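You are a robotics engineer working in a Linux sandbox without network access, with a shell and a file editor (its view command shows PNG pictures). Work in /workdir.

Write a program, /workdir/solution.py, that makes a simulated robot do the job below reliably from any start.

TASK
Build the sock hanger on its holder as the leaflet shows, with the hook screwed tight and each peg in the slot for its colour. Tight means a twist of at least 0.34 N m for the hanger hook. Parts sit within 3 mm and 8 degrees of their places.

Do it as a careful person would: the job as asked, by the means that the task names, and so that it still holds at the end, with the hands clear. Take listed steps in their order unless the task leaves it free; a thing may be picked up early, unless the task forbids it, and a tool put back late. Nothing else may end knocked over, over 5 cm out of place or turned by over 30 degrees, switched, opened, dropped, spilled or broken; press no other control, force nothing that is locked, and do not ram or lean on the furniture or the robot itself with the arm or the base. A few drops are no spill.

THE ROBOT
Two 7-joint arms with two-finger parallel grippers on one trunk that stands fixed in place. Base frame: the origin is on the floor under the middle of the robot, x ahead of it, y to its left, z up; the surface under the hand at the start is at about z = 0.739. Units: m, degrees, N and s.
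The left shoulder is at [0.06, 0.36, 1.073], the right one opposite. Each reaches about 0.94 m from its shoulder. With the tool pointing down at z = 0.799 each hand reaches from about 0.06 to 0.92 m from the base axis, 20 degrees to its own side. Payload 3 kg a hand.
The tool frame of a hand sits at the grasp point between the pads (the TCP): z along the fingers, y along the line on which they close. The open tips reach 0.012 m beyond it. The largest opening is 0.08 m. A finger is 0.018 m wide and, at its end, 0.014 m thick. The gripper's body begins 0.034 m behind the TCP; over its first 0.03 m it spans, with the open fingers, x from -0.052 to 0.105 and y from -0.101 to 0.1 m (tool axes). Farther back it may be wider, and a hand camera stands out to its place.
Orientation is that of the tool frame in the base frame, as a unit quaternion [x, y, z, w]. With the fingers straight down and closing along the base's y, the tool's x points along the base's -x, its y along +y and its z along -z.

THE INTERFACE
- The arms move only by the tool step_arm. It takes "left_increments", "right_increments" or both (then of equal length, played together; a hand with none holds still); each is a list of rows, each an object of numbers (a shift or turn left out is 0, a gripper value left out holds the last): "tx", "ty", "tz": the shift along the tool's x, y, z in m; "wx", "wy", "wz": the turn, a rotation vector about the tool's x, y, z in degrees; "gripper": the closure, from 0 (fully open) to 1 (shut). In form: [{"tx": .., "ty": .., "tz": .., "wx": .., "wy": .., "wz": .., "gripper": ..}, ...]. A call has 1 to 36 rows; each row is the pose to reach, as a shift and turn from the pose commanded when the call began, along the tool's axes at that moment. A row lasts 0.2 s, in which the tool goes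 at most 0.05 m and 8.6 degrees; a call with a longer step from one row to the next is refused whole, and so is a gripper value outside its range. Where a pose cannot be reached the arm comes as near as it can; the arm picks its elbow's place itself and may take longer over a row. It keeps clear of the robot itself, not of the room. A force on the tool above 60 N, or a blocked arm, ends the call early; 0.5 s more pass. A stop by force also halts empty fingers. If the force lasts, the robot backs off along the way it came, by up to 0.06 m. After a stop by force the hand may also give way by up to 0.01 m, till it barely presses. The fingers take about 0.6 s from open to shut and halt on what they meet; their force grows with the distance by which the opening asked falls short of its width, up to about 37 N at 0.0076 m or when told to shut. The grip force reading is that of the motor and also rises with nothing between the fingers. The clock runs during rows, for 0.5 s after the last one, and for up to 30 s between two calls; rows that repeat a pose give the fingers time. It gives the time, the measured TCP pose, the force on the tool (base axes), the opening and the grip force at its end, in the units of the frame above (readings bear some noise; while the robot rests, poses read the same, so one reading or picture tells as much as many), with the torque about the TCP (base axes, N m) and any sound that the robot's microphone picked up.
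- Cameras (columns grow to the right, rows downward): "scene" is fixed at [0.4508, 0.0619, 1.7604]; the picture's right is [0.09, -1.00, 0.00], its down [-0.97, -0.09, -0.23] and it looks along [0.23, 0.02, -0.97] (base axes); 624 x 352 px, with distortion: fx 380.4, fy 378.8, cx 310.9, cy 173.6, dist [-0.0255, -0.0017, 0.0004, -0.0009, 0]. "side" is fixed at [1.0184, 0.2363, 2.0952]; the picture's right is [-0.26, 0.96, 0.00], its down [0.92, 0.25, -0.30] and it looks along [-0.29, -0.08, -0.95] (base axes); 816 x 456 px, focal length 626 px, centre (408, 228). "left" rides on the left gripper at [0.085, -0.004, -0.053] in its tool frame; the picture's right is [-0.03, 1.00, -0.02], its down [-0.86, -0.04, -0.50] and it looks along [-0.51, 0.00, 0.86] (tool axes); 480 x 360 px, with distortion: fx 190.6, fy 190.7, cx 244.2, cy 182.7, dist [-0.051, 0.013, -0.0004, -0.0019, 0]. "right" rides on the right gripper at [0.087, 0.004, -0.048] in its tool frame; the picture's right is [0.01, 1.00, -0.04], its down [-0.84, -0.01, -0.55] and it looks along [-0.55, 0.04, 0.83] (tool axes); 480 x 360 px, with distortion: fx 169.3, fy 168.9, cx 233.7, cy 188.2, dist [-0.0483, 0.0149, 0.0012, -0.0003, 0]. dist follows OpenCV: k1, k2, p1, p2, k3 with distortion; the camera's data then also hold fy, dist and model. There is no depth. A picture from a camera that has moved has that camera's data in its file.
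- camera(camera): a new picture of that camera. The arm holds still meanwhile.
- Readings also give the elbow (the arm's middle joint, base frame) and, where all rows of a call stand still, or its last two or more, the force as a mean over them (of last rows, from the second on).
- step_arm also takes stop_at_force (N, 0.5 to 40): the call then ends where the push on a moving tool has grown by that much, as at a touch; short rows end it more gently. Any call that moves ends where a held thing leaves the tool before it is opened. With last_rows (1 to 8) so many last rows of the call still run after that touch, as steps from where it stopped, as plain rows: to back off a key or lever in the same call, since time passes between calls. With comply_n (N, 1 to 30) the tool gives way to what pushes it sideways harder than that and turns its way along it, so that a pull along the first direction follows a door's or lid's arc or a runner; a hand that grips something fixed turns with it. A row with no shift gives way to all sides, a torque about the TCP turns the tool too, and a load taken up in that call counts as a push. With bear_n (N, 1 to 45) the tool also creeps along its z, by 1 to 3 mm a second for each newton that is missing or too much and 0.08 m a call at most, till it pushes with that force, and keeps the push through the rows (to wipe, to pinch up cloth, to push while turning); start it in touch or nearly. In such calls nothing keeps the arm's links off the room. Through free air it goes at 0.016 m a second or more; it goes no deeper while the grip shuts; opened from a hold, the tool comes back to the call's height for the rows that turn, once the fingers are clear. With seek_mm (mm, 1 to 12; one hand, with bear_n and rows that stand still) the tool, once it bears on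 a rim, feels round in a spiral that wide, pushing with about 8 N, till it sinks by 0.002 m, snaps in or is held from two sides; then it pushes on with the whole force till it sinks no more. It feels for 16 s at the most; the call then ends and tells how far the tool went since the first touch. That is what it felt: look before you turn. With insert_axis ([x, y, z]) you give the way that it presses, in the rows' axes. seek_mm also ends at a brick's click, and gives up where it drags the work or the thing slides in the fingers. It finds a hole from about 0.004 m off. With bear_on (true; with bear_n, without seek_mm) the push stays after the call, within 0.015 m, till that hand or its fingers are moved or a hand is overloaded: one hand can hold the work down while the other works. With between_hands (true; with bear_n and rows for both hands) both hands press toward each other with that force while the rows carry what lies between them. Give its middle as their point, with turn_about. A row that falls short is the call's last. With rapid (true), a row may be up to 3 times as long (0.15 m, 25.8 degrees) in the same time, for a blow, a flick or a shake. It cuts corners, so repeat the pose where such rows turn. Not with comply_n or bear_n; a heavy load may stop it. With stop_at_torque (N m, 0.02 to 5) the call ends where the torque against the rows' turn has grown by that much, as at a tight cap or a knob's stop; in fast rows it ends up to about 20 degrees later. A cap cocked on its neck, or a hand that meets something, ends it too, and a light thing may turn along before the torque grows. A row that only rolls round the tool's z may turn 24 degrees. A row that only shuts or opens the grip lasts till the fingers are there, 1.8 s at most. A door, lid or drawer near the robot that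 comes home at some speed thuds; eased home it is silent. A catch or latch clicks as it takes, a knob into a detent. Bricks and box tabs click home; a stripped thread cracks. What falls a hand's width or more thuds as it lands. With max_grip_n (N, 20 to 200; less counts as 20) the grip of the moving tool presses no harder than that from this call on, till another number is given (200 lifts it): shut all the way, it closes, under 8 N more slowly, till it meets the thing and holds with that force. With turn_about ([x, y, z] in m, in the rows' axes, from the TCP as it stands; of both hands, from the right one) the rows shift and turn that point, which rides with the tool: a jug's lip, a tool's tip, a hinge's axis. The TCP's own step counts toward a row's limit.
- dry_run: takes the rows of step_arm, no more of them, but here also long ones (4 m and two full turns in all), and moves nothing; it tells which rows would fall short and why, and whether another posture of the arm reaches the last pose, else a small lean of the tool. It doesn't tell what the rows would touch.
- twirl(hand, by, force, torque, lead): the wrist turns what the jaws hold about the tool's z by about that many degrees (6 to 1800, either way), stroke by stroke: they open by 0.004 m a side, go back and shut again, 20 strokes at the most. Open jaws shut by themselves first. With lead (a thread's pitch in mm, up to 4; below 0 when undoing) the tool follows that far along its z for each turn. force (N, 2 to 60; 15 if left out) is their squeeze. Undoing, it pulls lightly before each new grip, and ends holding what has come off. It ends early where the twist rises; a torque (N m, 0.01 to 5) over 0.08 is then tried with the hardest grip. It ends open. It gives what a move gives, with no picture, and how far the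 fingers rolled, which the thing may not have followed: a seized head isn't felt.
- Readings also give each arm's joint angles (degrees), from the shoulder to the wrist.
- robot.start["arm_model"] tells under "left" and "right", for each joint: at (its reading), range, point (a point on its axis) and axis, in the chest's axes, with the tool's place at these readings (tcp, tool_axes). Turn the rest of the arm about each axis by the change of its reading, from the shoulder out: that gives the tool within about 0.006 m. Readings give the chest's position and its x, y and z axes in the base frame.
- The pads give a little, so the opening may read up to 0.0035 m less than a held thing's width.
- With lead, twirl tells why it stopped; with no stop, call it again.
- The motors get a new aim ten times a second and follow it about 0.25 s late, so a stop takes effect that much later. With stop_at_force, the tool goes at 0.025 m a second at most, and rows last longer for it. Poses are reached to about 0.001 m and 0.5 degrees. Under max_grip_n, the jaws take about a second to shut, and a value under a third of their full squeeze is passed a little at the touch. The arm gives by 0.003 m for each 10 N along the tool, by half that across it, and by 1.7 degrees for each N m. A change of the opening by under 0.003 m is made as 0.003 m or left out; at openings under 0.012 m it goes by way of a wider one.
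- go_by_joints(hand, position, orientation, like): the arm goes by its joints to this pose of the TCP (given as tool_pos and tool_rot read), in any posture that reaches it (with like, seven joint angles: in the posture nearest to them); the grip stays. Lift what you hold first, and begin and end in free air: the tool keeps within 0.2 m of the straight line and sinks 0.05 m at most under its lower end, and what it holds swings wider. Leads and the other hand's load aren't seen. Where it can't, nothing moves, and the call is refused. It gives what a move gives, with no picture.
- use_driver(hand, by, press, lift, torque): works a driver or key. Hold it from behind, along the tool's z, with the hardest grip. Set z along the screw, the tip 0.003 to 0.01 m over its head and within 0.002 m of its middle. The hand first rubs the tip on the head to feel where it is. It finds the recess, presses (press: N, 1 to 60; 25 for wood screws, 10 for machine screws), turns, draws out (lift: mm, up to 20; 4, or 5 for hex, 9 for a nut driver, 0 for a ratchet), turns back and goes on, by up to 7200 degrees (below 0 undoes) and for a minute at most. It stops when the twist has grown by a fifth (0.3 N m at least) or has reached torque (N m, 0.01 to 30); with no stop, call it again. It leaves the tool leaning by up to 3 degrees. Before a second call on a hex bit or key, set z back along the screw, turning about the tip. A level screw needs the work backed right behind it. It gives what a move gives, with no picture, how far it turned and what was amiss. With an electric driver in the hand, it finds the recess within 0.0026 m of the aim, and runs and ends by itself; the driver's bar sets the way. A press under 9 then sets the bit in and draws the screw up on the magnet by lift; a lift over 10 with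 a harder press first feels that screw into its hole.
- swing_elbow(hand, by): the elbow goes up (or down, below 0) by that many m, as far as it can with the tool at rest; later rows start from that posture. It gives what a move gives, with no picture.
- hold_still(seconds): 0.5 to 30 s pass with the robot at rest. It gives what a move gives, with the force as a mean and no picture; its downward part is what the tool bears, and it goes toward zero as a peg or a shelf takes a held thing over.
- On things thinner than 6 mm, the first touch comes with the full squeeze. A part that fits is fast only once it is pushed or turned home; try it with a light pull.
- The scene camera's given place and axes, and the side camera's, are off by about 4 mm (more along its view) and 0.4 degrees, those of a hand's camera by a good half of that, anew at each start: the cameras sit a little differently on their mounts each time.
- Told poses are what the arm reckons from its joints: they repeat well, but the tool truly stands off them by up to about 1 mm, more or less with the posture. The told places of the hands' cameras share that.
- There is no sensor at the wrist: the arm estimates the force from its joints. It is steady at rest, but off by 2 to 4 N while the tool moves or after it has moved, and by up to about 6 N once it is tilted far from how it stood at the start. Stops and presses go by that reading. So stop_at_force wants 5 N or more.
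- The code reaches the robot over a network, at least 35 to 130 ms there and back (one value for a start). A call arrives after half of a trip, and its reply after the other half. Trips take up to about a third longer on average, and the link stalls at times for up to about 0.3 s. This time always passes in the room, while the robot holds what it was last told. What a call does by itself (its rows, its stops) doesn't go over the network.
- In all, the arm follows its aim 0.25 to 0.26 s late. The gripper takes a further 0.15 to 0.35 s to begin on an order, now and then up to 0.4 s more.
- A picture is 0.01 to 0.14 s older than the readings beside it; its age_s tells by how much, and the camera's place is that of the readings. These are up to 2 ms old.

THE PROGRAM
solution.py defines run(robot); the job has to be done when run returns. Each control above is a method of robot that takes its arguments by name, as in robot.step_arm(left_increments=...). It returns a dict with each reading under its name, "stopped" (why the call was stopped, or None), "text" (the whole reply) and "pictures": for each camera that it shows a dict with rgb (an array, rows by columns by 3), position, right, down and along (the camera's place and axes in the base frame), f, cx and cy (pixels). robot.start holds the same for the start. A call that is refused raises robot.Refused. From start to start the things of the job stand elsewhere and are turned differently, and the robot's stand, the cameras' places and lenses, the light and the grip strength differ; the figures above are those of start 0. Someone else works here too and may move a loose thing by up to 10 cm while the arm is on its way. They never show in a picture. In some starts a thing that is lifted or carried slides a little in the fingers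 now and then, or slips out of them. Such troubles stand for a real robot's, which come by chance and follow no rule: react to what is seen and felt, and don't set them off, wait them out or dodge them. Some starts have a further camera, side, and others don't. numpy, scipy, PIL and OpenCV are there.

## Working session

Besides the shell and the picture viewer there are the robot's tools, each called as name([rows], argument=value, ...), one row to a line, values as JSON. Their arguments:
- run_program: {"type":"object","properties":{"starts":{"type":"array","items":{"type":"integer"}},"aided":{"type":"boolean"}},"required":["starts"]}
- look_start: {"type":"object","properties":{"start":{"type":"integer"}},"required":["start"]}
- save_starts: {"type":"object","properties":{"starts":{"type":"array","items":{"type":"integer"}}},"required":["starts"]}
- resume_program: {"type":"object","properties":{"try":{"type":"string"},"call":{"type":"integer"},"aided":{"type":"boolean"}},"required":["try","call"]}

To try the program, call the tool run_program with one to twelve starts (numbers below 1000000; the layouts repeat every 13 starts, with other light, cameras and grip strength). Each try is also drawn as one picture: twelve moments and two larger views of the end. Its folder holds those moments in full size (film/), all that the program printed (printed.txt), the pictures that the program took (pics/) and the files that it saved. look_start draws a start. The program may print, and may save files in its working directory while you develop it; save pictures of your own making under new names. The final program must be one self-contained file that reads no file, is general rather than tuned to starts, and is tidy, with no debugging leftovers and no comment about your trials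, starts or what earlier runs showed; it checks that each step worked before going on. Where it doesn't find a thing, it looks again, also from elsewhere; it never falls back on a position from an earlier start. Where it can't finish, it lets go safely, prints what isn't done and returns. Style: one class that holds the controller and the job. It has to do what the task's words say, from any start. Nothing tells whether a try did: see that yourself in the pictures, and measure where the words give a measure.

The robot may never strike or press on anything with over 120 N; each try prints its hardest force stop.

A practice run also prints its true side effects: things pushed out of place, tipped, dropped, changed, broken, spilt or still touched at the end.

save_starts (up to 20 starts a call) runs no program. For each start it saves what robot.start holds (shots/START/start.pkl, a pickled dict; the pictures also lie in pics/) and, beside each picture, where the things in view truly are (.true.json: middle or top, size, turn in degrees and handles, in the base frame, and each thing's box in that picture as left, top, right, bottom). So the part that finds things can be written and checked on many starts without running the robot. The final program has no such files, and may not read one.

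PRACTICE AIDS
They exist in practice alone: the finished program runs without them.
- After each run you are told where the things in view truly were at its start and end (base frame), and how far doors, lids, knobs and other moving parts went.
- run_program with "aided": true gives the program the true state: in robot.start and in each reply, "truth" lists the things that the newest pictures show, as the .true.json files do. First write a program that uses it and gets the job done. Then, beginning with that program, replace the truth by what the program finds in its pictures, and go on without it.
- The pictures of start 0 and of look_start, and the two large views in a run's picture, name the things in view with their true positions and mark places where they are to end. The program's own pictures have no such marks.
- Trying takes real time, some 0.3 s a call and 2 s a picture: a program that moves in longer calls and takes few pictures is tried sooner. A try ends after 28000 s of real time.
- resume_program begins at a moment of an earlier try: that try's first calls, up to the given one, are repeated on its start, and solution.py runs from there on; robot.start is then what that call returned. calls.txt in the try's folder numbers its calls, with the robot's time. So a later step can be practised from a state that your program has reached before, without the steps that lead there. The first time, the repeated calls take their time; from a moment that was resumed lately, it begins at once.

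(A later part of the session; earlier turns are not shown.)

```bash
cd /workdir; sed -n 1,215p src/p4*.py
```

```text
# ---------------------------------------------------------------------- finding things

def white_balance(pictures):
    pixels = np.vstack([rgb[::2, ::2].reshape(-1, 3) for rgb in pictures]).astype(np.float32)
    pixels = pixels[pixels.max(1) < 250]
    white = np.median(pixels[pixels.min(1) >= np.percentile(pixels.min(1), 96)], axis=0)
    return white.mean() / white


def ramp(values, zero, one):
    return np.clip((values - zero) / (one - zero), 0, 1)


def colour_match(rgb, colour):
    """How well white-balanced pixels match a colour of the kit, from 0 to 1."""
    red, green, blue = np.moveaxis(np.log(rgb + 4), -1, 0)
    if colour == "teal":
        return ramp(green - red, 0.1, 0.35) * ramp(blue - green, 0.22, 0.12) * ramp(blue - green, -0.5, -0.3)
    if colour == "blue":
        return ramp(blue - red, 0.1, 0.35) * ramp(blue - green, 0.08, 0.2)
    if colour == "red":
        return ramp(red - green, 0.55, 0.8)
    if colour == "yellow":
        return ramp(green - blue, 0.5, 0.75) * ramp(red - green, 0.36, 0.22)
    return ramp(rgb.min(-1) / (rgb.max(-1) + 1), 0.62, 0.8)


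def colour_map(view, colour, table):
    rgb = cv2.GaussianBlur(np.float32(view.rgb * view.balance), (0, 0), 0.6)
    match = colour_match(rgb, colour)
    pixels, shown = project(view, level_grid(table, 0.02)[8:-10])
    if shown.any():
        ground = np.median(sample(rgb, pixels)[shown], axis=0)
        if colour == "white":
            match *= ramp(rgb.min(-1) / ground.min(), 1.15, 1.6)
        elif colour_match(ground, colour) > 0.1:
            match *= ramp(rgb.max(-1) / ground.max(), 1.15, 1.5)
    return match.astype(np.float32)


def level_grid(height, cell):
    x, y = np.meshgrid(*(np.arange(low, high, cell) for low, high in AREA.T), indexing="ij")
    return np.stack([x, y, np.full_like(x, height)], -1)


def edge_field(views, height, cell):
    """Edge directions on a level plane, as doubled-angle vectors averaged over the views."""
    grid = level_grid(height, cell)
    total, count = np.zeros(grid.shape[:2] + (2,), np.float32), np.full(grid.shape[:2], 0.05, np.float32)
    for view in views:
        pixels, shown = project(view, grid)
        flat = np.log(sample(view.rgb, pixels) + np.float32(20))
        dx, dy = (cv2.Sobel(flat, -1, *order) / 8 for order in ((0, 1), (1, 0)))
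        field = np.stack([(dx * dx - dy * dy).sum(-1), 2 * (dx * dy).sum(-1)], -1)
        weight = shown * unit(camera_of(view)[:3, 3] - grid)[..., 2] ** 6
        total += field * (weight / ((dx * dx + dy * dy).sum(-1) + 0.04 ** 2))[..., None]
        count += weight
    return cv2.GaussianBlur(total / count[..., None], (0, 0), 1.2)


def search_upright(body, views, table, scale, count, cell=2 * MM):
    """The likeliest poses of parts that stand on the table, by their level edges: (score, pose)."""
    points, tangents = [], []
    for part in body:
        shape = model(part.kind)
        on_top = shape.normals_a[:, 2] + shape.normals_b[:, 2] > 0.9
        points.append(apply(part.pose, scale * (shape.points + shape.radii[:, None]
                                                * (shape.normals_a + shape.normals_b))[on_top]))
        tangents.append(shape.tangents[on_top])
    points, tangents = np.vstack(points), np.vstack(tangents)
    upper = points[:, 2] > (points[:, 2].min() + points[:, 2].max()) / 2
    layers = [(layer, edge_field(views, table + points[layer, 2].mean(), cell)) for layer in (upper, ~upper)]
    half = int(np.linalg.norm(points[:, :2], axis=1).max() / cell) + 2
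    yaws = np.arange(0, 360 / SYMMETRY[body[0].kind], 200 / half)
    scores = np.zeros((len(yaws),) + layers[0][1].shape[:2], np.float32)
    for (number, yaw), (layer, field) in product(enumerate(yaws), layers):
        cells = np.round(apply(turn(Z, yaw), points[layer])[:, :2] / cell).astype(int) + half
        doubled = 2 * (np.arctan2(tangents[layer, 1], tangents[layer, 0]) + np.radians(yaw + 90))
        for channel, values in enumerate((np.cos(doubled), np.sin(doubled))):
            kernel = np.zeros((2 * half + 1,) * 2, np.float32)
            np.add.at(kernel, tuple(cells.T), values / len(points))
            scores[number] += cv2.filter2D(field[..., channel], -1, kernel, borderType=cv2.BORDER_CONSTANT)
    best, found = scores.max(0), []
    for _ in range(count):
        i, j = np.unravel_index(best.argmax(), best.shape)
        place = np.r_[AREA[0] + cell * np.array([i, j]), table]
        found.append((best[i, j], shift(place) @ turn(Z, yaws[scores[:, i, j].argmax()])))
        best[max(i - 12, 0):i + 13, max(j - 12, 0):j + 13] = -1
    return found


def silhouette(kind, pose, view, scale):
    """The part's filled outline in a picture, cropped, with the crop's first pixel."""
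    shape = model(kind)
    pixels = project(view, apply(pose, scale * shape.corners))[0].clip(-200, 1000)
    corner = np.floor(pixels.min(0)).astype(int)
    mask = np.zeros(np.ceil(pixels.max(0) - corner).astype(int)[::-1] + 1, np.uint8)
    for piece in np.split(np.int32(16 * (pixels - corner)), shape.piece_ends):
        cv2.fillConvexPoly(mask, cv2.convexHull(piece), 1, shift=4)
    return mask, corner


def crop(image, corner, size):
    """A window of an image, zero where it lies outside."""
    return cv2.warpAffine(image, np.float32([[1, 0, -corner[0]], [0, 1, -corner[1]]]),
                          (int(size[0]), int(size[1])), flags=cv2.INTER_NEAREST)


def evidence(view, colour, table, scale, known):
    """Per pixel: 1 where the colour shows, -1 where it doesn't, 0 where known things cover it."""
    match = 2 * colour_map(view, colour, table) - 1
    for part in known:
        if project(view, apply(part.pose, scale * model(part.kind).corners))[1].any():
            mask, corner = silhouette(part.kind, part.pose, view, scale)
            covered = cv2.dilate(crop(mask, -corner, match.shape[::-1]), np.ones((3, 3))) > 0
            may_show = part.kind in ("holder", "rack") or part.colour not in (colour, None)
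            match[covered] = match[covered].clip(-0.1, 1 if may_show else 0)
    for box in grown(finger_boxes(view.opening), 3 * MM) if view.tool is not None else ():
        pixels = project(view, apply(view.tool, list(product(*box.T))))[0]
        cv2.fillConvexPoly(match, cv2.convexHull(np.int32(pixels)), 0)
    return match


def patches(view, match, table, smallest, largest):
    """The patches of a colour on the table whose areas (mm^2) are in range: (promise, place)."""
    _, labels, stats, centres = cv2.connectedComponentsWithStats(np.uint8(match > 0.2))
    places = on_level(view, centres, table + 0.015)
    local = apply(inverse(camera_of(view)), places)
    areas = stats[:, 4] * (local[:, 2] / MM / view.focal[0]) ** 2 * unit(local)[:, 2]
    inside = (places[:, :2] > AREA[0]).all(1) & (places[:, :2] < AREA[1]).all(1)
    whole = (stats[:, :2] > 0).all(1) & (stats[:, :2] + stats[:, 2:4] < match.shape[::-1]).all(1)
    promises = whole + np.bincount(labels.ravel(), match.ravel()) / stats[:, 4] * areas / (areas + 2 * smallest)
    return [(promises[n], places[n]) for n in range(1, len(areas)) if inside[n] and smallest < areas[n] < largest]


def silhouette_score(part, views, matches, scale):
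    """The evidence under the part's outline, and the outline's area. An arm's shaded sides may not look white."""
    score = area = 0
    for view, match in zip(views, matches):
        mask, corner = silhouette(part.kind, part.pose, view, scale)
        under = crop(match, corner, mask.shape[::-1]).clip(-0.35 if part.kind == "arm" else -1) * mask
        score, area = score + under.sum(), area + np.abs(under).sum()
    return score, max(area, 1)


def guesses(kind, view, match, place, table, scale, count):
    """The resting poses near a place whose outlines cover the evidence best."""
    margin = int(0.05 * view.focal[0] / np.linalg.norm(camera_of(view)[:3, 3] - place))
    found = []
    for rest, yaw in product(rests(kind), range(0, 360, 6 if kind == "arm" else 12)):
        part = new_part(kind, shift([*place[:2], table]) @ turn(Z, yaw) @ scaled(rest, scale))
        mask, corner = silhouette(kind, part.pose, view, scale)
        window = crop(match, corner - margin, np.array(mask.shape[::-1]) + 2 * margin)
        _, score, _, at = cv2.minMaxLoc(cv2.matchTemplate(window, np.float32(mask), cv2.TM_CCORR))
        middle = middle_of(part, scale)
        moved = on_level(view, project(view, middle)[0] + at - margin, middle[2])[0]
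        found.append((score, shift(moved - middle) @ part.pose))
    return unlike_poses(kind, [pose for _, pose in sorted(found, key=lambda entry: -entry[0])], 40, count)


def unlike_poses(kind, poses, angle, count):
    """The first so many poses that are turned from each other by more than an angle."""
    chosen = []
    for pose in poses:
        if len(chosen) < count and all(gap(twin, other)[1] > angle for twin in twins(kind, pose) for other in chosen):
            chosen.append(pose)
    return chosen


def twins(kind, pose):
    """The poses in which a part looks the same."""
    return [pose @ turn(Z, 360 * n / SYMMETRY[kind]) for n in range(SYMMETRY[kind])]


def look_alikes(part):
    """Poses that a fit can mistake for one another: an arm slid along itself or turned end for end."""
    slides = product((0, 180), (0, -6, 6, -13, 13, -19, 19)) if part.kind == "arm" else [(0, 0)]
    return [part.pose @ turn(Z, yaw) @ shift(x * MM * X) for yaw, x in slides]


def best_match(candidates, views, matches, table, scale, known, tumbled=False):
    """Fits each of the guessed parts to the pictures, and gives the one that explains them best."""
    heights = relief(known, table, scale)[1]
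    for part in candidates:
        lean = 8 if tumbled or part.kind == "hook" else 0
        fit([part], views, scale, (10, 10, 5 if tumbled else 0.3, lean, lean, 10), (5, 4, 3), known)
        result = fit([part], views, scale, (3, 3, 1, lean, lean, 5), (3, 2, 2), known)
        score, area = silhouette_score(part, views, matches, scale)
        part.share = result.share * (result.count > 30 and lowest_of(part, scale) > table - 5 * MM)
        part.cover = score / area
        floats = depth_in(heights, apply(part.pose, scale * part_points(part.kind))).max() < -5 * MM
        part.merit = max(score, 0) * part.share ** 2 * (0.4 if floats else 1.2 if is_upright(part) else 1)
    return max(candidates, key=lambda part: part.merit)


def identify(kinds, views, matches, place, table, scale, known):
    """The part that best explains the patch at a place, or None."""
    best = best_match([new_part(kind, pose) for kind in kinds for view, match in zip(views[:2], matches)
                       for pose in guesses(kind, view, match, place, table, scale, 6)], views, matches, table, scale, known)
    best = best_match([new_part(best.kind, pose) for pose in look_alikes(best)], views, matches, table, scale, known)
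    if best.share < 0.55 or best.cover < 0.3:
        return None
    if is_upright(best):
        best.pose = levelled(shift((table - best.pose[2, 3]) * Z) @ best.pose)
    return best


def find_loose(kinds, colour, views, table, scale, known):
    """Looks for loose parts of one colour, at most one for each entry of kinds."""
    kinds, found, tried = list(kinds), [], []
    while kinds:
        matches = {id(view): evidence(view, colour, table, scale, known + found) for view in views}
        seeds = [seed for view in views
                 for seed in patches(view, matches[id(view)], table, 450, 14000)]
        part = None
```

```bash
cd /workdir; cat src/p2*.py
```

```text
# ------------------------------------------------------------------------- part models
# An edge sample is a row of: point, tangent, the normals of its two faces, the radius
# it is rounded with, and the widths of its two faces. Outlines of round bodies have no
# normals, and their radius is signed for the side.

def straight_edge(start, end, normals, widths, radius=0.0, trim=2.0, spacing=3.0):
    start, end = np.array(start, float), np.array(end, float)
    length = np.linalg.norm(end - start)
    along = (end - start) / length
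    trim = min(trim, 0.35 * length)
    steps = np.linspace(trim, length - trim, max(2, int(round(length) / spacing)))
    inset = radius * (normals[0] + normals[1])
    return [np.r_[start + s * along - inset, along, normals[0], normals[1], radius, widths]
            for s in steps]


def box_edges(low, high, bevel=0.0, corner=0.0, spacing=3.0):
    bounds, axes, rows = np.array([low, high], float), np.eye(3), []
    extent = bounds[1] - bounds[0]
    for k, side_a, side_b in product(range(3), (0, 1), (0, 1)):
        a, b = (k + 1) % 3, (k + 2) % 3
        start = bounds[0, k] * axes[k] + bounds[side_a, a] * axes[a] + bounds[side_b, b] * axes[b]
        normals = (2 * side_a - 1) * axes[a], (2 * side_b - 1) * axes[b]
        rows += straight_edge(start, start + extent[k] * axes[k], normals, extent[[b, a]],
                              corner if k == 2 else bevel, 2.0 + round(corner) / 2, spacing)
    return rows


def hole_edges(centre, length, width, depth, facing=1):
    rows = []
    for (across, along, a, b), side in product(((X, Y, length, width), (Y, X, width, length)), (-1, 1)):
        middle = np.array(centre, float) + side * across * a / 2
        rows += straight_edge(middle - along * b / 2, middle + along * b / 2,
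                              (facing * Z, -side * across), (20, depth), spacing=2.0)
    return rows


def round_outline(start, end, radius, trim=1.5):
    return [row for side in (-1, 1)
            for row in straight_edge(start, end, (0 * Z, 0 * Z), (0, 0), side * radius, trim, 2.0)]


def cylinder_edges(diameter, bottom, top, bevel=0.8):
    rows = round_outline(bottom * Z, top * Z, diameter / 2)
    for angle in np.linspace(0, 2 * np.pi, 48 if diameter > 25 else 24, endpoint=False):
        out = np.array([np.cos(angle), np.sin(angle), 0])
        for height, face in ((bottom, -Z), (top, Z)):
            point = out * diameter / 2 + height * Z - bevel * (out + face)
            rows.append(np.r_[point, np.cross(Z, out), face, out, bevel, diameter, top - bottom])
    return rows


def block(length, width, bottom, top, x=0.0, y=0.0):
    return (x - length / 2, y - width / 2, bottom), (x + length / 2, y + width / 2, top)


def holder_model(s):
    post_at, post = (s.post_in + s.post_out) / 2, s.post_out - s.post_in
    boxes = [block(s.socket, s.socket, s.strip_top, s.socket_top),
             block(2 * s.post_out, s.strip_width, 0, s.strip_top),
             block(s.strip_width, 2 * s.post_out, 0, s.strip_top)]
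    for side in (-1, 1):
        boxes += [block(post, s.post_width, 0, s.post_top, x=side * post_at),
                  block(s.post_width, post, 0, s.post_top, y=side * post_at)]
    edges = hole_edges(s.socket_top * Z, s.socket_hole, s.socket_hole, s.socket_depth)
    for number, box in enumerate(boxes):
        edges += [row for row in box_edges(*box, 0.5, 0.5, 8.0 if number in (1, 2) else 4.0)
                  if row[2] > box[0][2] + 1]
    return edges, boxes, [], []


def hub_model(s):
    boxes = [block(s.hub, s.hub, s.hub_bottom, s.hub_top), block(s.spigot, s.spigot, 0, s.hub_bottom)]
    edges = box_edges(*boxes[0], 0.5, s.hub_corner) + box_edges(*boxes[1], 0.5, 1.0)
    for out in (X, Y, -X, -Y):
        edges += hole_edges(out * s.hub_hole_at + s.hub_top * Z, s.hub_hole, s.hub_hole, 13)
    edges += round_outline(s.hub_top * Z, s.stud_top * Z, s.stud / 2)
    return edges, boxes, [(s.stud / 2, s.hub_top, s.stud_top)], []


def arm_model(s):
    half, thickness = s.arm_length / 2, s.arm_top - s.arm_bottom
    foot = block(s.foot, s.arm_width, 0, s.arm_bottom + 2, x=half - s.foot / 2)
    tenon = block(s.tenon, s.tenon, 0, s.arm_bottom + 2, x=s.tenon_at)
    edges = box_edges(*block(s.arm_length, s.arm_width, s.arm_bottom, s.arm_top), 0.5, 3.0, 4.0)
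    edges += [row for row in box_edges(*foot, 0.5, 2.0) + box_edges(*tenon, 0.3, 0.3, 2.0)
              if row[2] < s.arm_bottom]
    rail = (s.arm_width - s.slot_width) / 2
    boxes = [foot, tenon] + [block(s.arm_length, rail, s.arm_bottom, s.arm_top,
                                   y=side * (s.arm_width - rail) / 2) for side in (-1, 1)]
    ends = [-half]
    for x in s.slot_first + s.slot_pitch * np.arange(3):
        ends += [x - s.slot_length / 2, x + s.slot_length / 2]
        edges += hole_edges((x, 0, s.arm_top), s.slot_length, s.slot_width, thickness)
        edges += hole_edges((x, 0, s.arm_bottom), s.slot_length, s.slot_width, thickness, -1)
    for a, b in np.reshape(ends + [half], (-1, 2)):
        boxes.append(block(b - a, s.arm_width, s.arm_bottom, s.arm_top, x=(a + b) / 2))
    return edges, boxes, [], []


def rack_model(s):
    board = block(s.rack_length, s.rack_width, s.rack_top - s.rack_board, s.rack_top)
    edges = [row for row in box_edges(*board, 0.5, 3.0, 4.0) if row[2] > s.rack_top - 1]
    base = block(s.rack_length + 8, s.rack_width + 8, 0, 5)
    return edges, [base, block(s.rack_length, s.rack_width, 0, s.rack_top)], [], []


def peg_model(s):
    """The origin is under the head; the flat body hangs below, wide along x."""
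    edges = cylinder_edges(s.head, 0, s.head_height)
    profile = np.array([(s.neck_width, s.neck_thickness, 0), (s.neck_width, s.neck_thickness, s.neck),
                        (s.legs_width, s.legs_thickness, s.legs), (s.jaws_width, s.legs_thickness, s.jaws),
                        (s.peg_tip, s.legs_thickness, s.peg_length)])
    for a, b in product((-1, 1), repeat=2):
        corners = profile * (a / 2, b / 2, -1)
        for start, end in zip(corners, corners[1:]):
            edges += straight_edge(start, end, (a * X, b * Y), (0, 0), trim=1.0)
    boxes = [block(width, thickness, -depth, 0) for width, thickness, depth in profile[1:]]
    edges += [row for row in box_edges(*boxes[-1], spacing=2.0) if row[2] < 1 - s.peg_length]
    return edges, boxes, [(s.head / 2, 0, s.head_height)], []


def hook_model(s):
    """The origin is under the flange; the ring lies in the x-z plane and is closed at +x."""
    angles = np.radians(np.linspace(s.ring_from, 204, 11))
    wire = [s.boss_top * Z, s.stem_top * Z]
    wire += [s.ring_at * Z + s.ring * (np.cos(a) * X + np.sin(a) * Z) for a in angles]
    edges = cylinder_edges(s.flange, 0, s.flange_top, 1.2) + cylinder_edges(s.boss, 1, s.boss_top, 1.2)
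    for start, end in zip(wire, wire[1:]):
        edges += round_outline(start, end, s.wire / 2, trim=1.0)
    cylinders = [(s.flange / 2, 0, s.flange_top), (s.boss / 2, 0, s.boss_top)]
    beads = [np.r_[start + t * (end - start), s.wire / 2]
             for start, end in zip(wire, wire[1:]) for t in (0.0, 0.5)] + [np.r_[wire[-1], s.wire / 2]]
    return edges, [], cylinders, beads


def leaflet_model(s):
    """The origin is the middle of the sheet's lower edge; z runs up the sheet and x goes into it."""
    corner = Y * s.sheet_width / 2
    edges = straight_edge(-corner, corner, (-X, -Z), (0, 0), spacing=8.0)
    for side in (-1, 1):
        edges += straight_edge(side * corner, side * corner + 100 * Z, (-X, side * Y), (0, 0), spacing=5.0)
    return edges, [block(2, s.sheet_width + 24, z, z + 10, x=1) for z in np.arange(0, s.sheet_height, 10)], [], []


@lru_cache(maxsize=None)
def model(kind):
    """Edge samples and solids (boxes, cylinders round z, beads) of a kind of part, unscaled."""
    edges, boxes, cylinders, beads = {
        "holder": holder_model, "hub": hub_model, "arm": arm_model, "rack": rack_model,
        "peg": peg_model, "hook": hook_model, "leaflet": leaflet_model}[kind](SIZE)
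    edges, boxes = np.reshape(edges, (-1, 15)), MM * np.reshape(boxes, (-1, 2, 3))
    cylinders, beads = MM * np.reshape(cylinders, (-1, 3)), MM * np.reshape(beads, (-1, 4))
    circle = np.array([turn(Z, angle)[:3, 0] for angle in range(0, 360, 20)])
    ball = unit([p for p in product((-1, 0, 1), repeat=3) if any(p)])
    pieces = [np.array(list(product(*box.T))) for box in boxes]
    pieces += [np.vstack([radius * circle + z * Z for z in ends]) for radius, *ends in cylinders]
    pieces += [np.vstack([bead[:3] + bead[3] * ball for bead in beads[i:i + 3]])
               for i in range(0, len(beads) - 1, 2)]
    corners = np.vstack(pieces)
    return Record(points=MM * edges[:, :3], tangents=edges[:, 3:6], normals_a=edges[:, 6:9],
                  normals_b=edges[:, 9:12], radii=MM * edges[:, 12], widths=MM * edges[:, 13:],
                  boxes=boxes, cylinders=cylinders, beads=beads, corners=corners,
                  piece_ends=np.cumsum([len(piece) for piece in pieces])[:-1],
                  middle=MM * np.array(MIDDLE.get(kind, (0, 0, 60))),
                  reach=np.linalg.norm(corners, axis=1).max())


@lru_cache(maxsize=None)
def rests(kind):
    """The poses, unscaled, in which a part can lie on the plane z = 0 with its middle over the origin."""
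    shape, poses = model(kind), []
    for azimuth in {"hub": (0,), "arm": (90, 270, 0, 180), "hook": range(0, 360, 30), "peg": (0, 90)}[kind]:
        plane = np.array([turn(Z, azimuth)[:3, 0], Z])
        profile = (shape.corners - shape.middle) @ plane.T
        hull = cv2.convexHull(np.float32(profile / MM).round(2))[:, 0] * MM
        for a, b in zip(hull, np.roll(hull, -1, 0)):
            along = unit(b - a)
            foot = a - (a @ along) * along
            up = -unit(foot) @ plane
            stable = a @ along < -2 * MM and b @ along > 2 * MM and foot[0] > -0.1 * MM
            if stable and all(angle_between(up, pose[2, :3]) > 5 for pose in poses):
                axis = unit(np.cross(up, Z)) if abs(up[2]) < 0.9999 else X
                poses.append(shift(np.linalg.norm(foot) * Z) @ turn(axis, angle_between(up, Z))
                             @ shift(-shape.middle))
    return poses


@lru_cache(maxsize=None)
def inner_points(kind):
    """Points that fill a part evenly, unscaled and from its middle."""
    shape = model(kind)
    points = np.random.default_rng(0).uniform(shape.corners.min(0), shape.corners.max(0), (3000, 1, 3))
    radius, bottom, top = shape.cylinders.T
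    inside = ((points > shape.boxes[:, 0]) & (points < shape.boxes[:, 1])).all(-1).any(1)
    inside |= ((np.linalg.norm(points[..., :2], axis=-1) < radius) & (points[..., 2] > bottom) & (points[..., 2] < top)).any(1)
    return np.vstack([points[inside, 0][:80], shape.beads[:, :3], shape.beads[:, :3]]) - shape.middle


def new_part(kind, pose, colour=None, carrier=None):
    return Record(kind=kind, pose=pose, colour=colour, carrier=carrier)


def is_upright(part):
    return angle_between(part.pose[:3, 2], Z) < 2.5


def scaled(pose, scale):
    return shift(pose[:3, 3] * (scale - 1)) @ pose


def middle_of(part, scale):
    return apply(part.pose, scale * model(part.kind).middle)


def hidden_by(boxes, cylinders, eye, points):
    """Which of the sight lines from the eye to the points run through one of the solids."""
    rays = points - eye
    rays = np.where(np.abs(rays) < 1e-9, 1e-9, rays)
    cuts = (boxes[None] - eye) / rays[:, None, None]
    enter, leave = cuts.min(2).max(-1), cuts.max(2).min(-1)
    hidden = ((enter < leave) & (enter < 1) & (leave > 0)).any(1)
    for radius, bottom, top in cylinders:
        cuts = np.sort((np.array([bottom, top]) - eye[2]) / rays[:, 2:], 1).clip(0, 1)
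        nearest = (-rays[:, :2] @ eye[:2] / (rays[:, :2] ** 2).sum(1)).clip(cuts[:, 0], cuts[:, 1])
        inside = np.linalg.norm(eye[:2] + nearest[:, None] * rays[:, :2], axis=1) < radius
        hidden |= inside & (cuts[:, 0] < cuts[:, 1])
    return hidden


def finger_boxes(opening):
    """The two fingers in the tool frame."""
    boxes = []
    for side in (-1, 1):
        for half, inner, outer, back, front in ((9, 0, 14, -8, 11), (9.5, 3, 19, -20, -8), (11, 4, 26, -36, -20)):
            ys = sorted((side * (opening / MM / 2 + inner), side * (opening / MM / 2 + outer)))
            boxes.append([(-half, ys[0], back), (half, ys[1], front)])
    return MM * np.array(boxes)


def grown(boxes, margin):
    return boxes + margin * np.array([[-1], [1]])
```

```bash
cd /workdir/dev; cat sv.py; cat lib.py; grep -n "take_note" ../runs/033_start74/log.txt | cut -c1-160; OMP_NUM_THREADS=1 python sv.py 033_start74 1.5 89 89 90 91 103
```

```text
"""sv.py RUN zoom n n n ... : saved views with the believed parts drawn (suffix r: raw)"""
from lib import *
ims=[]
for a in sys.argv[3:]:
    d=load(sys.argv[1],int(a.rstrip('r')))
    ims.append(label(overlay(d.view,[] if a.endswith('r') else d.parts,d.scale,float(sys.argv[2]),crop=False),a))
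sheet(ims)
import glob,pickle,sys,os,json,time
sys.path.insert(0,'/workdir/dev')
for _f in sorted(glob.glob('/workdir/src/p*.py')): exec(compile(open(_f).read(),_f,'exec'))
np.set_printoptions(precision=4,suppress=True,linewidth=170)
def lview(f,mounts,opening=0.08):
    d=pickle.load(open(f,'rb')); r=d['r']
    st=pickle.load(open('/workdir/shots/%s/start.pkl'%f.split('_start')[1].split('/')[0],'rb'))
    v=make_view(d)
    for h in HANDS:
        if st['pictures'][h]['f']==d['f']:
            T=shift(st[h+'_tool_pos']); T[:3,:3]=Rotation.from_quat(st[h+'_tool_rot']).as_matrix()
            v=make_view(d,h,v.told@inverse(make_view(st['pictures'][h]).told)@T,opening,mounts.setdefault(h,np.eye(4)))
    v.r=r; v.name=f; return v
def overlay(v,parts,scale,zoom=3,crop=True,others=None,size=None):
    im=cv2.resize(v.rgb,None,fx=zoom,fy=zoom,interpolation=cv2.INTER_CUBIC); allp=[]
    for p in parts:
        P,T,_=outline(p,v,scale,parts if others is None else others)
        if len(P)==0: continue
        o,s,_=find_edges(v,P,T,3); px=(project(v,P)[0]+0.5)*zoom-0.5; allp.append(px)
        for q,a,b in zip(px,o,s): cv2.circle(im,tuple(np.round(q).astype(int)),1,(0,255,0) if abs(a)<0.7 and b>3 else (255,0,0),-1)
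    if crop and allp:
        px=np.vstack(allp); lo=np.maximum(px.min(0)-12*zoom,0).astype(int); hi=(px.max(0)+12*zoom).astype(int)
        im=im[lo[1]:hi[1],lo[0]:hi[0]]
    if size and max(im.shape[:2])>size: k=size/max(im.shape[:2]); im=cv2.resize(im,None,fx=k,fy=k,interpolation=cv2.INTER_AREA)
    return im[::-1,::-1].copy() if v.hand else im
def sheet(ims,f='/workdir/tmp/a.png',width=1600):
    rows=[[]]
    for i in ims:
        if rows[-1] and sum(j.shape[1]+3 for j in rows[-1])+i.shape[1]>width: rows.append([])
        rows[-1].append(i)
    rs=[]
    for r in rows:
        H=max(i.shape[0] for i in r); rs.append(np.hstack([np.pad(i,((0,H-i.shape[0]),(0,3),(0,0))) for i in r]))
    W=max(i.shape[1] for i in rs)
    cv2.imwrite(f,np.vstack([np.pad(i,((0,3),(0,W-i.shape[1]),(0,0))) for i in rs])[...,::-1])
def label(im,t):
    im=np.ascontiguousarray(im); cv2.putText(im,str(t),(3,13),0,0.42,(0,0,0),3); cv2.putText(im,str(t),(3,13),0,0.42,(255,255,0),1); return im
def load(run,n):
    d=pickle.load(open(f'/workdir/runs/{run}/v{n:03d}.pkl','rb')); return Record(**d)
def survey_views(run,count=13):
    st=load(run,count+1).state
    V=[load(run,n).view for n in range(count)]
    for v in V: v.mount=st['mounts'][v.hand]; v.balance=st['balances'][v.hand]
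    return V,Record(**st)
def builder(run,n=-1):
    if n<0: n+=len(glob.glob(f'/workdir/runs/{run}/v*.pkl'))
    d=load(run,n); b=HangerBuilder.__new__(HangerBuilder); b.__dict__.update(d.state); b.view=d.view; b.truth=d.truth; return b
def ps(p): return "(%.1f %.1f %.1f|y%.1f t%.1f)" % (*(p[:3, 3] * 1000), heading(p[:3, 0]), angle_between(p[:3, 2], Z))
def raw_view(run,n,b,opening=0.08):
    """a picture of a run without debug files, with mounts from builder b of the same start"""
    f=glob.glob(f'/workdir/runs/{run}/pics/{n:03d}_*.png')[0]; hand=f[:-4].split('_')[-1]
    d=json.load(open(f[:-4]+'.json')); d['rgb']=cv2.imread(f)[...,::-1].copy()
    v=make_view(d); ref=[x for x in b.refs if x.hand==hand][0]
    return make_view(d,hand,v.told@inverse(ref.told)@ref.tool,opening,b.mounts[hand],b.balances[hand])
182:      take_note arm/white(726.4 -160.2 730.6|y27.3 t0.0) view24
281:      take_note arm/white(894.5 -52.6 730.6|y-112.9 t0.0) view35
377:        take_note arm/white(942.1 -71.9 730.8|y-123.1 t0.0) view44
459:      take_note arm/white(736.7 -578.7 730.7|y123.6 t0.0) view50
725:      take_note arm/white(612.8 -147.4 741.1|y41.1 t90.0) view74
865:      take_note arm/white(768.5 175.1 730.9|y-39.6 t0.0) view84
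1133:      take_note arm/white(642.7 -147.2 791.2|y-140.8 t6.2) view101
```

```bash
cd /workdir/dev; rm -f ../tmp/a.png; OMP_NUM_THREADS=1 python sv.py 033_start74 1.1 72r 73r 74r 89r 90r 91r 92r 103r 104r
```

```text
(no output)
```

View /workdir/tmp/a.png

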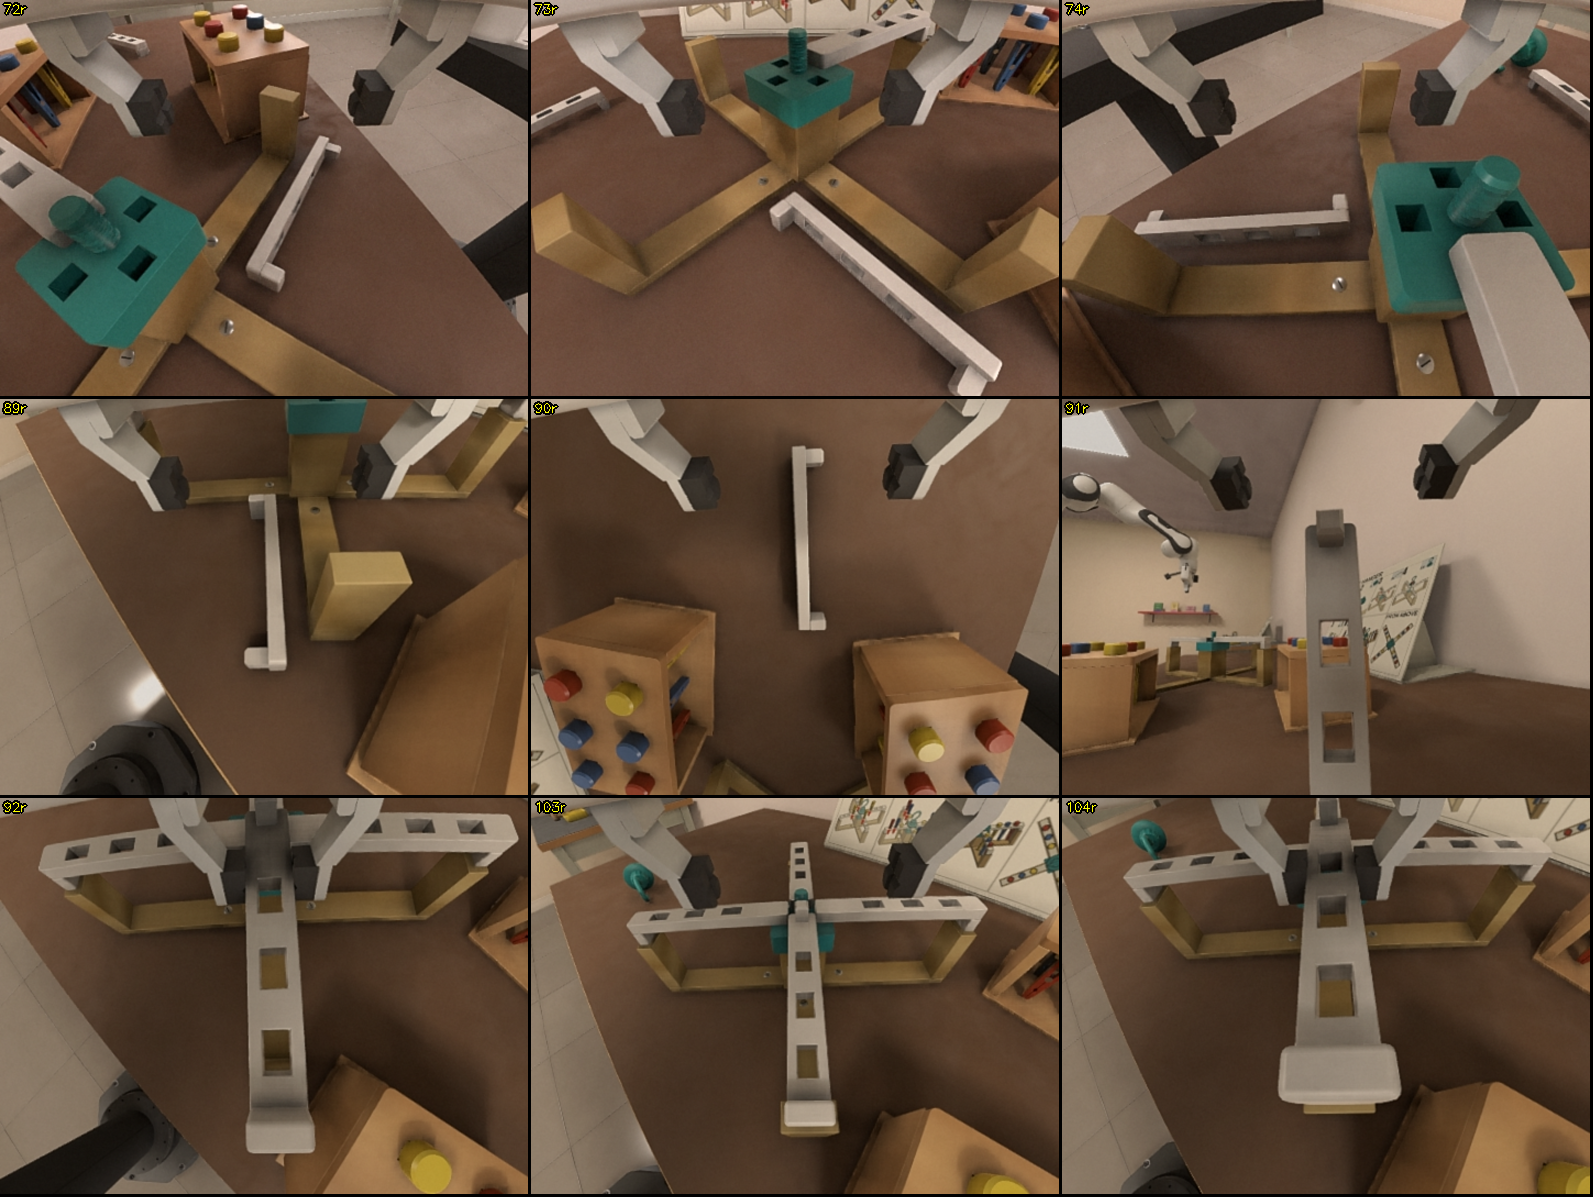

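```bash
cd /workdir; cat src/p3*.py; sed -n 1,75p src/p1*.py
```

```text
# ---------------------------------------------------------------------------- pictures

def make_view(picture, hand=None, tool=None, opening=0.0, mount=None, balance=1.0):
    """A picture with its camera; mount holds the correction that all views of a camera share."""
    u, _, vt = np.linalg.svd(np.array([picture["right"], picture["down"], picture["along"]]).T)
    told = shift(picture["position"])
    told[:3, :3] = u @ vt
    rgb = np.asarray(picture["rgb"])
    return Record(rgb=rgb, told=told, hand=hand, tool=tool, opening=opening, balance=balance,
                  mount=np.eye(4) if mount is None else mount,
                  focal=np.array([picture["f"], picture.get("fy", picture["f"])]),
                  centre=np.array([picture["cx"], picture["cy"]]) - PIXEL_OFFSET,
                  distortion=np.array(picture.get("dist", np.zeros(5)), float))


def camera_of(view):
    return view.told @ view.mount


def project(view, points):
    """Pixels of points, and whether they fall within the picture."""
    local = apply(inverse(camera_of(view)), points)
    depth = np.maximum(local[..., 2], 1e-4)
    x, y = (local[..., 0] / depth).clip(-9, 9), (local[..., 1] / depth).clip(-9, 9)
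    k1, k2, p1, p2, k3 = view.distortion
    r2 = np.minimum(x * x + y * y, 5.0)
    gain = 1 + r2 * (k1 + r2 * (k2 + r2 * k3))
    pixels = np.stack([x * gain + 2 * p1 * x * y + p2 * (r2 + 2 * x * x),
                       y * gain + 2 * p2 * x * y + p1 * (r2 + 2 * y * y)], -1) * view.focal + view.centre
    limit = np.array(view.rgb.shape[1::-1]) - 4
    return pixels, (r2 < 4.0) & (pixels > 3).all(-1) & (pixels < limit).all(-1)


def rays_of(view, pixels):
    normal = (np.reshape(pixels, (-1, 1, 2)) - view.centre) / view.focal
    normal = cv2.undistortPoints(normal, np.eye(3), view.distortion).reshape(-1, 2)
    return unit(np.c_[normal, np.ones(len(normal))] @ camera_of(view)[:3, :3].T)


def on_level(view, pixels, height):
    """Where the pixels' sight lines meet a level plane."""
    eye, rays = camera_of(view)[:3, 3], rays_of(view, pixels)
    return eye + rays * ((height - eye[2]) / np.minimum(rays[:, 2:], -1e-3))


def sample(image, pixels):
    pixels = np.asarray(pixels, np.float32)
    grid = pixels.reshape(-1, pixels.shape[-2], 2)
    values = cv2.remap(image, grid, None, cv2.INTER_LINEAR, borderMode=cv2.BORDER_REPLICATE)
    return values.reshape(pixels.shape[:-1] + image.shape[2:])


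def in_sight(view, points, parts, scale):
    """Which points the picture shows, hidden neither by the fingers nor by the parts."""
    eye = camera_of(view)[:3, 3]
    seen = project(view, points)[1]
    if view.tool is not None:
        into = inverse(view.tool)
        body = [[(-0.03, -0.11, -0.1), (0.018, 0.11, -0.032)]]
        boxes = np.vstack([grown(finger_boxes(view.opening), 2 * MM), body])
        seen &= ~hidden_by(boxes, (), apply(into, eye), apply(into, points))
    for part in parts:
        shape, into = model(part.kind), inverse(part.pose)
        origin, local = apply(into, eye) / scale, apply(into, points) / scale
        rays = local - origin
        nearest = (-rays @ origin / (rays ** 2).sum(1)).clip(0, 1)
        near = seen & (np.linalg.norm(origin + nearest[:, None] * rays, axis=1) < shape.reach)
        if near.any():
            seen[near] = ~hidden_by(grown(shape.boxes, -MM), shape.cylinders + MM * np.array([-1, 1, -1]),
                                    origin, local[near])
    return seen


def best_views(views, place, parts, scale):
    """The three views that show most of the ground round a place, from nearby and from above."""
    points = place + 0.035 * np.array(list(product(range(-2, 3), range(-2, 3), [0])))
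    merits = []
    for view in views:
        toward = camera_of(view)[:3, 3] - place
        merits.append(in_sight(view, points, parts, scale).mean() ** 3 * toward[2] / (toward @ toward))
    return [views[n] for n in np.argsort(merits)[::-1][:3] if merits[n] >= 0.1 * max(merits)]


def outline(part, view, scale, others=()):
    """The part's edges that a view should show: points, tangents and their sample numbers."""
    shape = model(part.kind)
    eye = apply(inverse(part.pose), camera_of(view)[:3, 3]) / scale
    toward = eye - shape.points
    span = np.linalg.norm(toward, axis=1)
    sideways = unit(np.cross(shape.tangents, toward))
    across = np.cross(sideways, shape.tangents)
    facing = np.c_[(shape.normals_a * across).sum(1), (shape.normals_b * across).sum(1)]
    outward = shape.normals_a + shape.normals_b
    is_round, is_crease = ~outward.any(1), (facing > 0).all(1)
    sideways[(sideways * outward).sum(1) < 0] *= -1
    points = shape.points + shape.radii[:, None] * np.where(is_crease[:, None], unit(outward), sideways)
    face_pixels = (facing * shape.widths).min(1) * view.focal[0] / span
    keep = np.where(is_crease, (face_pixels > 3.0) & (shape.radii < 1.5 * MM), is_round | (facing > 0).any(1))
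    keep &= np.abs((shape.tangents * toward).sum(1)) < 0.97 * span
    numbers = np.flatnonzero(keep)
    points = apply(part.pose, scale * points[numbers])
    seen = in_sight(view, points, [part] + [p for p in others if p is not part], scale)
    return points[seen], shape.tangents[numbers[seen]] @ part.pose[:3, :3].T, numbers[seen]


def find_edges(view, points, tangents, reach):
    """Searches across each model edge for the picture's edge.

    Gives the offsets in pixels, the edges' strengths and how a point's offset changes as it moves.
    """
    pixels = project(view, points)[0]
    slopes = np.stack([project(view, points + 1e-4 * axis)[0] - pixels for axis in (X, Y, Z)], -1) / 1e-4
    along = unit(np.einsum("nij,nj->ni", slopes, tangents))
    across = along[:, ::-1] * (1, -1)
    steps = np.arange(-reach - 1.5, reach + 1.6, 0.5)
    line = pixels[:, None] + steps[:, None] * across[:, None]
    image, blur = view.rgb.astype(np.float32), max(1.0, reach / 3)
    profile = np.mean([sample(image, line + side * along[:, None]) for side in (-1.5, -0.5, 0.5, 1.5)], 0)
    change = np.linalg.norm(ndimage.gaussian_filter1d(profile, blur, axis=1, order=1, mode="nearest"), axis=-1)
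    change = (change * 24 / np.sqrt(profile.mean((1, 2)) + 44)[:, None])[:, 2:-2]
    before, here, after = change[:, :-2], change[:, 1:-1], change[:, 2:]
    steps = steps[3:-3]
    merit = here * ((here >= before) & (here > after)) * np.exp(-(steps / reach) ** 2)
    best = np.arange(len(points)), merit.argmax(1)
    bend = np.minimum(before[best] - 2 * here[best] + after[best], -1e-6)
    offsets = steps[best[1]] + (0.25 * (before[best] - after[best]) / bend).clip(-0.5, 0.5)
    return offsets, here[best] * (merit[best] > 0), np.einsum("ni,nij->nj", across, slopes)


def edge_weights(offsets, strengths, tolerance):
    return ((strengths - 2) / 8).clip(0, 1) / (1 + (offsets / tolerance) ** 2) ** 2


def fit(body, views, scale, freedom, reaches=(4, 3, 2, 2), others=(), frame=None, calibrate=False):
    """Moves parts, as one rigid body, so that their edges match the pictures.

    freedom holds the expected errors along (mm) and about (degrees) the axes of frame. With
    calibrate, the scale and the camera's mount are fitted too. Gives the share of the edges
    that were found in place, their number, and the scale.
    """
    frame = shift(middle_of(body[0], scale)) if frame is None else frame
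    mounts = list({id(view.mount): view.mount for view in views}.values())
    sigmas = [MM * np.array(freedom[:3]), np.radians(freedom[3:]), [0.03]]
    sigmas += [[3 * MM] * 3 + [0.005] * 3] * len(mounts) + [[0.25 * MM] * 3 + [0.0005] * 3] * len(views)
    stiffness = 1 / np.maximum(np.concatenate(sigmas if calibrate else sigmas[:2]), 1e-7) ** 2
    total = np.zeros(len(stiffness))
    for number, mount in enumerate(mounts if calibrate else ()):
        total[7 + 6 * number:][:6] = np.r_[mount[:3, 3], np.radians(rotation_of(mount))]
    found = expected = 0
    for reach in reaches:
        normal, right, found, expected = np.diag(stiffness), -stiffness * total, 0, 0
        for (number, view), part in product(enumerate(views), body):
            points, tangents, _ = outline(part, view, scale, [*body, *others])
            if len(points) < 4:
                continue
            offsets, strengths, slopes = find_edges(view, points, tangents, reach)
            rows = np.zeros((len(points), len(total)))
            rows[:, :6] = motion_slopes(frame, points, slopes)
            if calibrate:
                shared = 7 + 6 * [mount is view.mount for mount in mounts].index(True)
                own = 7 + 6 * (len(mounts) + number)
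                rows[:, 6] = (slopes * (points - part.pose[:3, 3])).sum(1)
                rows[:, shared:shared + 6] = rows[:, own:own + 6] = -motion_slopes(camera_of(view), points, slopes)
                offsets = offsets - rows[:, own:own + 6] @ total[own:own + 6]
            weights = edge_weights(offsets, strengths, reach / 2.5) * 2
            normal += rows.T @ (rows * weights[:, None])
            right += rows.T @ (weights * offsets)
            found += np.sum((np.abs(offsets) < 0.9) & (strengths > 3))
            expected += len(points)
        step = np.linalg.solve(normal, right)
        total += step
        motion = frame @ small_motion(step[:6]) @ inverse(frame)
        frame = frame @ shift(step[:3])
        for part in body:
            part.pose = motion @ part.pose
        if calibrate:
            scale *= 1 + step[6]
            for number, mount in enumerate(mounts):
                mount[:] = mount @ small_motion(step[7 + 6 * number:][:6])
    return Record(share=found / max(expected, 1), count=found, scale=scale)


def small_motion(step):
    return shift(step[:3]) @ turn(np.degrees(step[3:]))


def motion_slopes(frame, points, slopes):
    return np.c_[slopes @ frame[:3, :3], np.cross(points - frame[:3, 3], slopes) @ frame[:3, :3]]


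"""Builds the sock hanger on its holder: hub, four arms, hook and twelve pegs.

Poses are 4 x 4 matrices in the base frame, lengths are metres and angles degrees.
Every part has a small solid model. Its pose comes from fitting the model's edges to
pictures of the hand cameras; grips are chosen by reach and clearance.
"""
from contextlib import suppress
from functools import lru_cache
from itertools import permutations, product
from types import SimpleNamespace as Record

import cv2
import numpy as np
from numpy.linalg import inv as inverse
from scipy import ndimage
from scipy.optimize import linear_sum_assignment
from scipy.spatial.transform import Rotation

HANDS = ("left", "right")
SIDES = {"left": 1, "right": -1}
X, Y, Z = np.eye(3)
MM = 0.001
FULL_OPENING = 0.08
PIXEL_OFFSET = 0.5
TABLE_HEIGHT = 0.739
TABLE_SIDES = np.array(list(product((-0.07, 0.2), (-0.57, 0.57), [0])))
AREA = np.array([[0.40, -0.70], [1.20, 0.76]])

SHOULDER = np.array([0.06, 0.36, 1.073])
UPPER_ARM, FOREARM, WRIST_OFFSET, WRIST_BACK = 0.3266, 0.3928, 0.088, 0.207
ROLL_MIDDLE, ROLL_RANGE = -45.0, 164.0

# Boxes round the gripper's body, its camera and the wrist, in mm in the tool frame.
HAND_FRONT = [((-19, -101, -50), (19, 101, -34)), ((-52, -28, -80), (-19, 28, -35)),
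              ((62, -24, -80), (108, 24, -33))]
HAND_BACK = [((-26, -102, -75), (26, 102, -55)), ((-32, -104, -106), (32, 104, -75)),
             ((30, -24, -110), (108, 24, -80)), ((-52, -52, -250), (52, 52, -106))]
MARGIN_COSTS = {1: np.inf, 3: 6.0, 6: 2.0, 12: 0.7}
REGRIP_COST = 6.0
ROUGH_COST = 45.0
MOST_MOVES = 60
MOST_DEAD_ENDS = 4
DRAG_HEIGHT = 10 * MM
CLEAR_HEIGHT = 0.14

GIVE_PER_NEWTON = 0.45 * MM
PUSH_FIT_LENGTH = 27 * MM
PUSH_FIT_FORCE = 48.0
PROBES = MM * np.array([(0, 0), (0, 1.7), (0, -1.7), (0, 3.4), (0, -3.4), (7, 0), (-7, 0), (0, 5), (0, -5)])
SOCKET_PLAY = 2.85
THREAD_LEAD = 1.7 * MM
TIGHT_TWIST = 0.6
TIP_EDGE = MM * np.array([7, 0, 11.5])
CAMERA_IN_TOOL = np.array([0.085, 0.0, -0.05])
PARKED = np.array([0.55, 0.66, 1.06])
PARKED_JOINTS = [-31, 5, 0, 113, 0, 61, -31]
OVERVIEW = (("right", 0.62, -0.25), ("right", 0.60, 0.0), ("left", 0.62, 0.42), ("left", 0.62, 0.2), ("left", 0.60, 0.0))

# Sizes of the kit in mm; one common scale factor is measured at every start.
SIZE = Record(
    socket=41.63, socket_hole=27.79, socket_top=62.5, socket_depth=15.0,
    strip_width=28.37, strip_top=6.8,
    post_in=139.0, post_out=154.17, post_width=28.33, post_top=67.1,
    hub=51.63, hub_bottom=11.5, hub_top=29.45, spigot=26.8, stud=10.8, stud_top=53.0,
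    hub_corner=4.34, hub_hole=10.1, hub_hole_at=17.12,
    arm_length=140.94, arm_width=21.07, arm_bottom=13.4, arm_top=22.55, foot=11.5,
    tenon=9.64, tenon_at=-64.73, arm_seat=17.15,
    slot_length=16.67, slot_width=10.81, slot_first=-22.82, slot_pitch=32.37,
    rack_length=148.7, rack_width=91.7, rack_top=78.5, rack_board=7.0,
    rack_pitch=43.75, rack_row=45.8,
    head=19.3, head_height=10.6, neck=10.0, neck_width=15.2, neck_thickness=9.6,
    legs=15.5, legs_width=13.3, legs_thickness=8.4, jaws=56.0, jaws_width=9.0, peg_length=72.0, peg_tip=6.2,
    flange=50.8, flange_top=4.4, boss=28.9, boss_top=21.5,
    wire=7.2, ring=18.75, ring_at=54.5, ring_from=-33.7, stem_top=29.4,
    sheet_width=405.0, sheet_height=330.0, sheet_lean=30.0,
```

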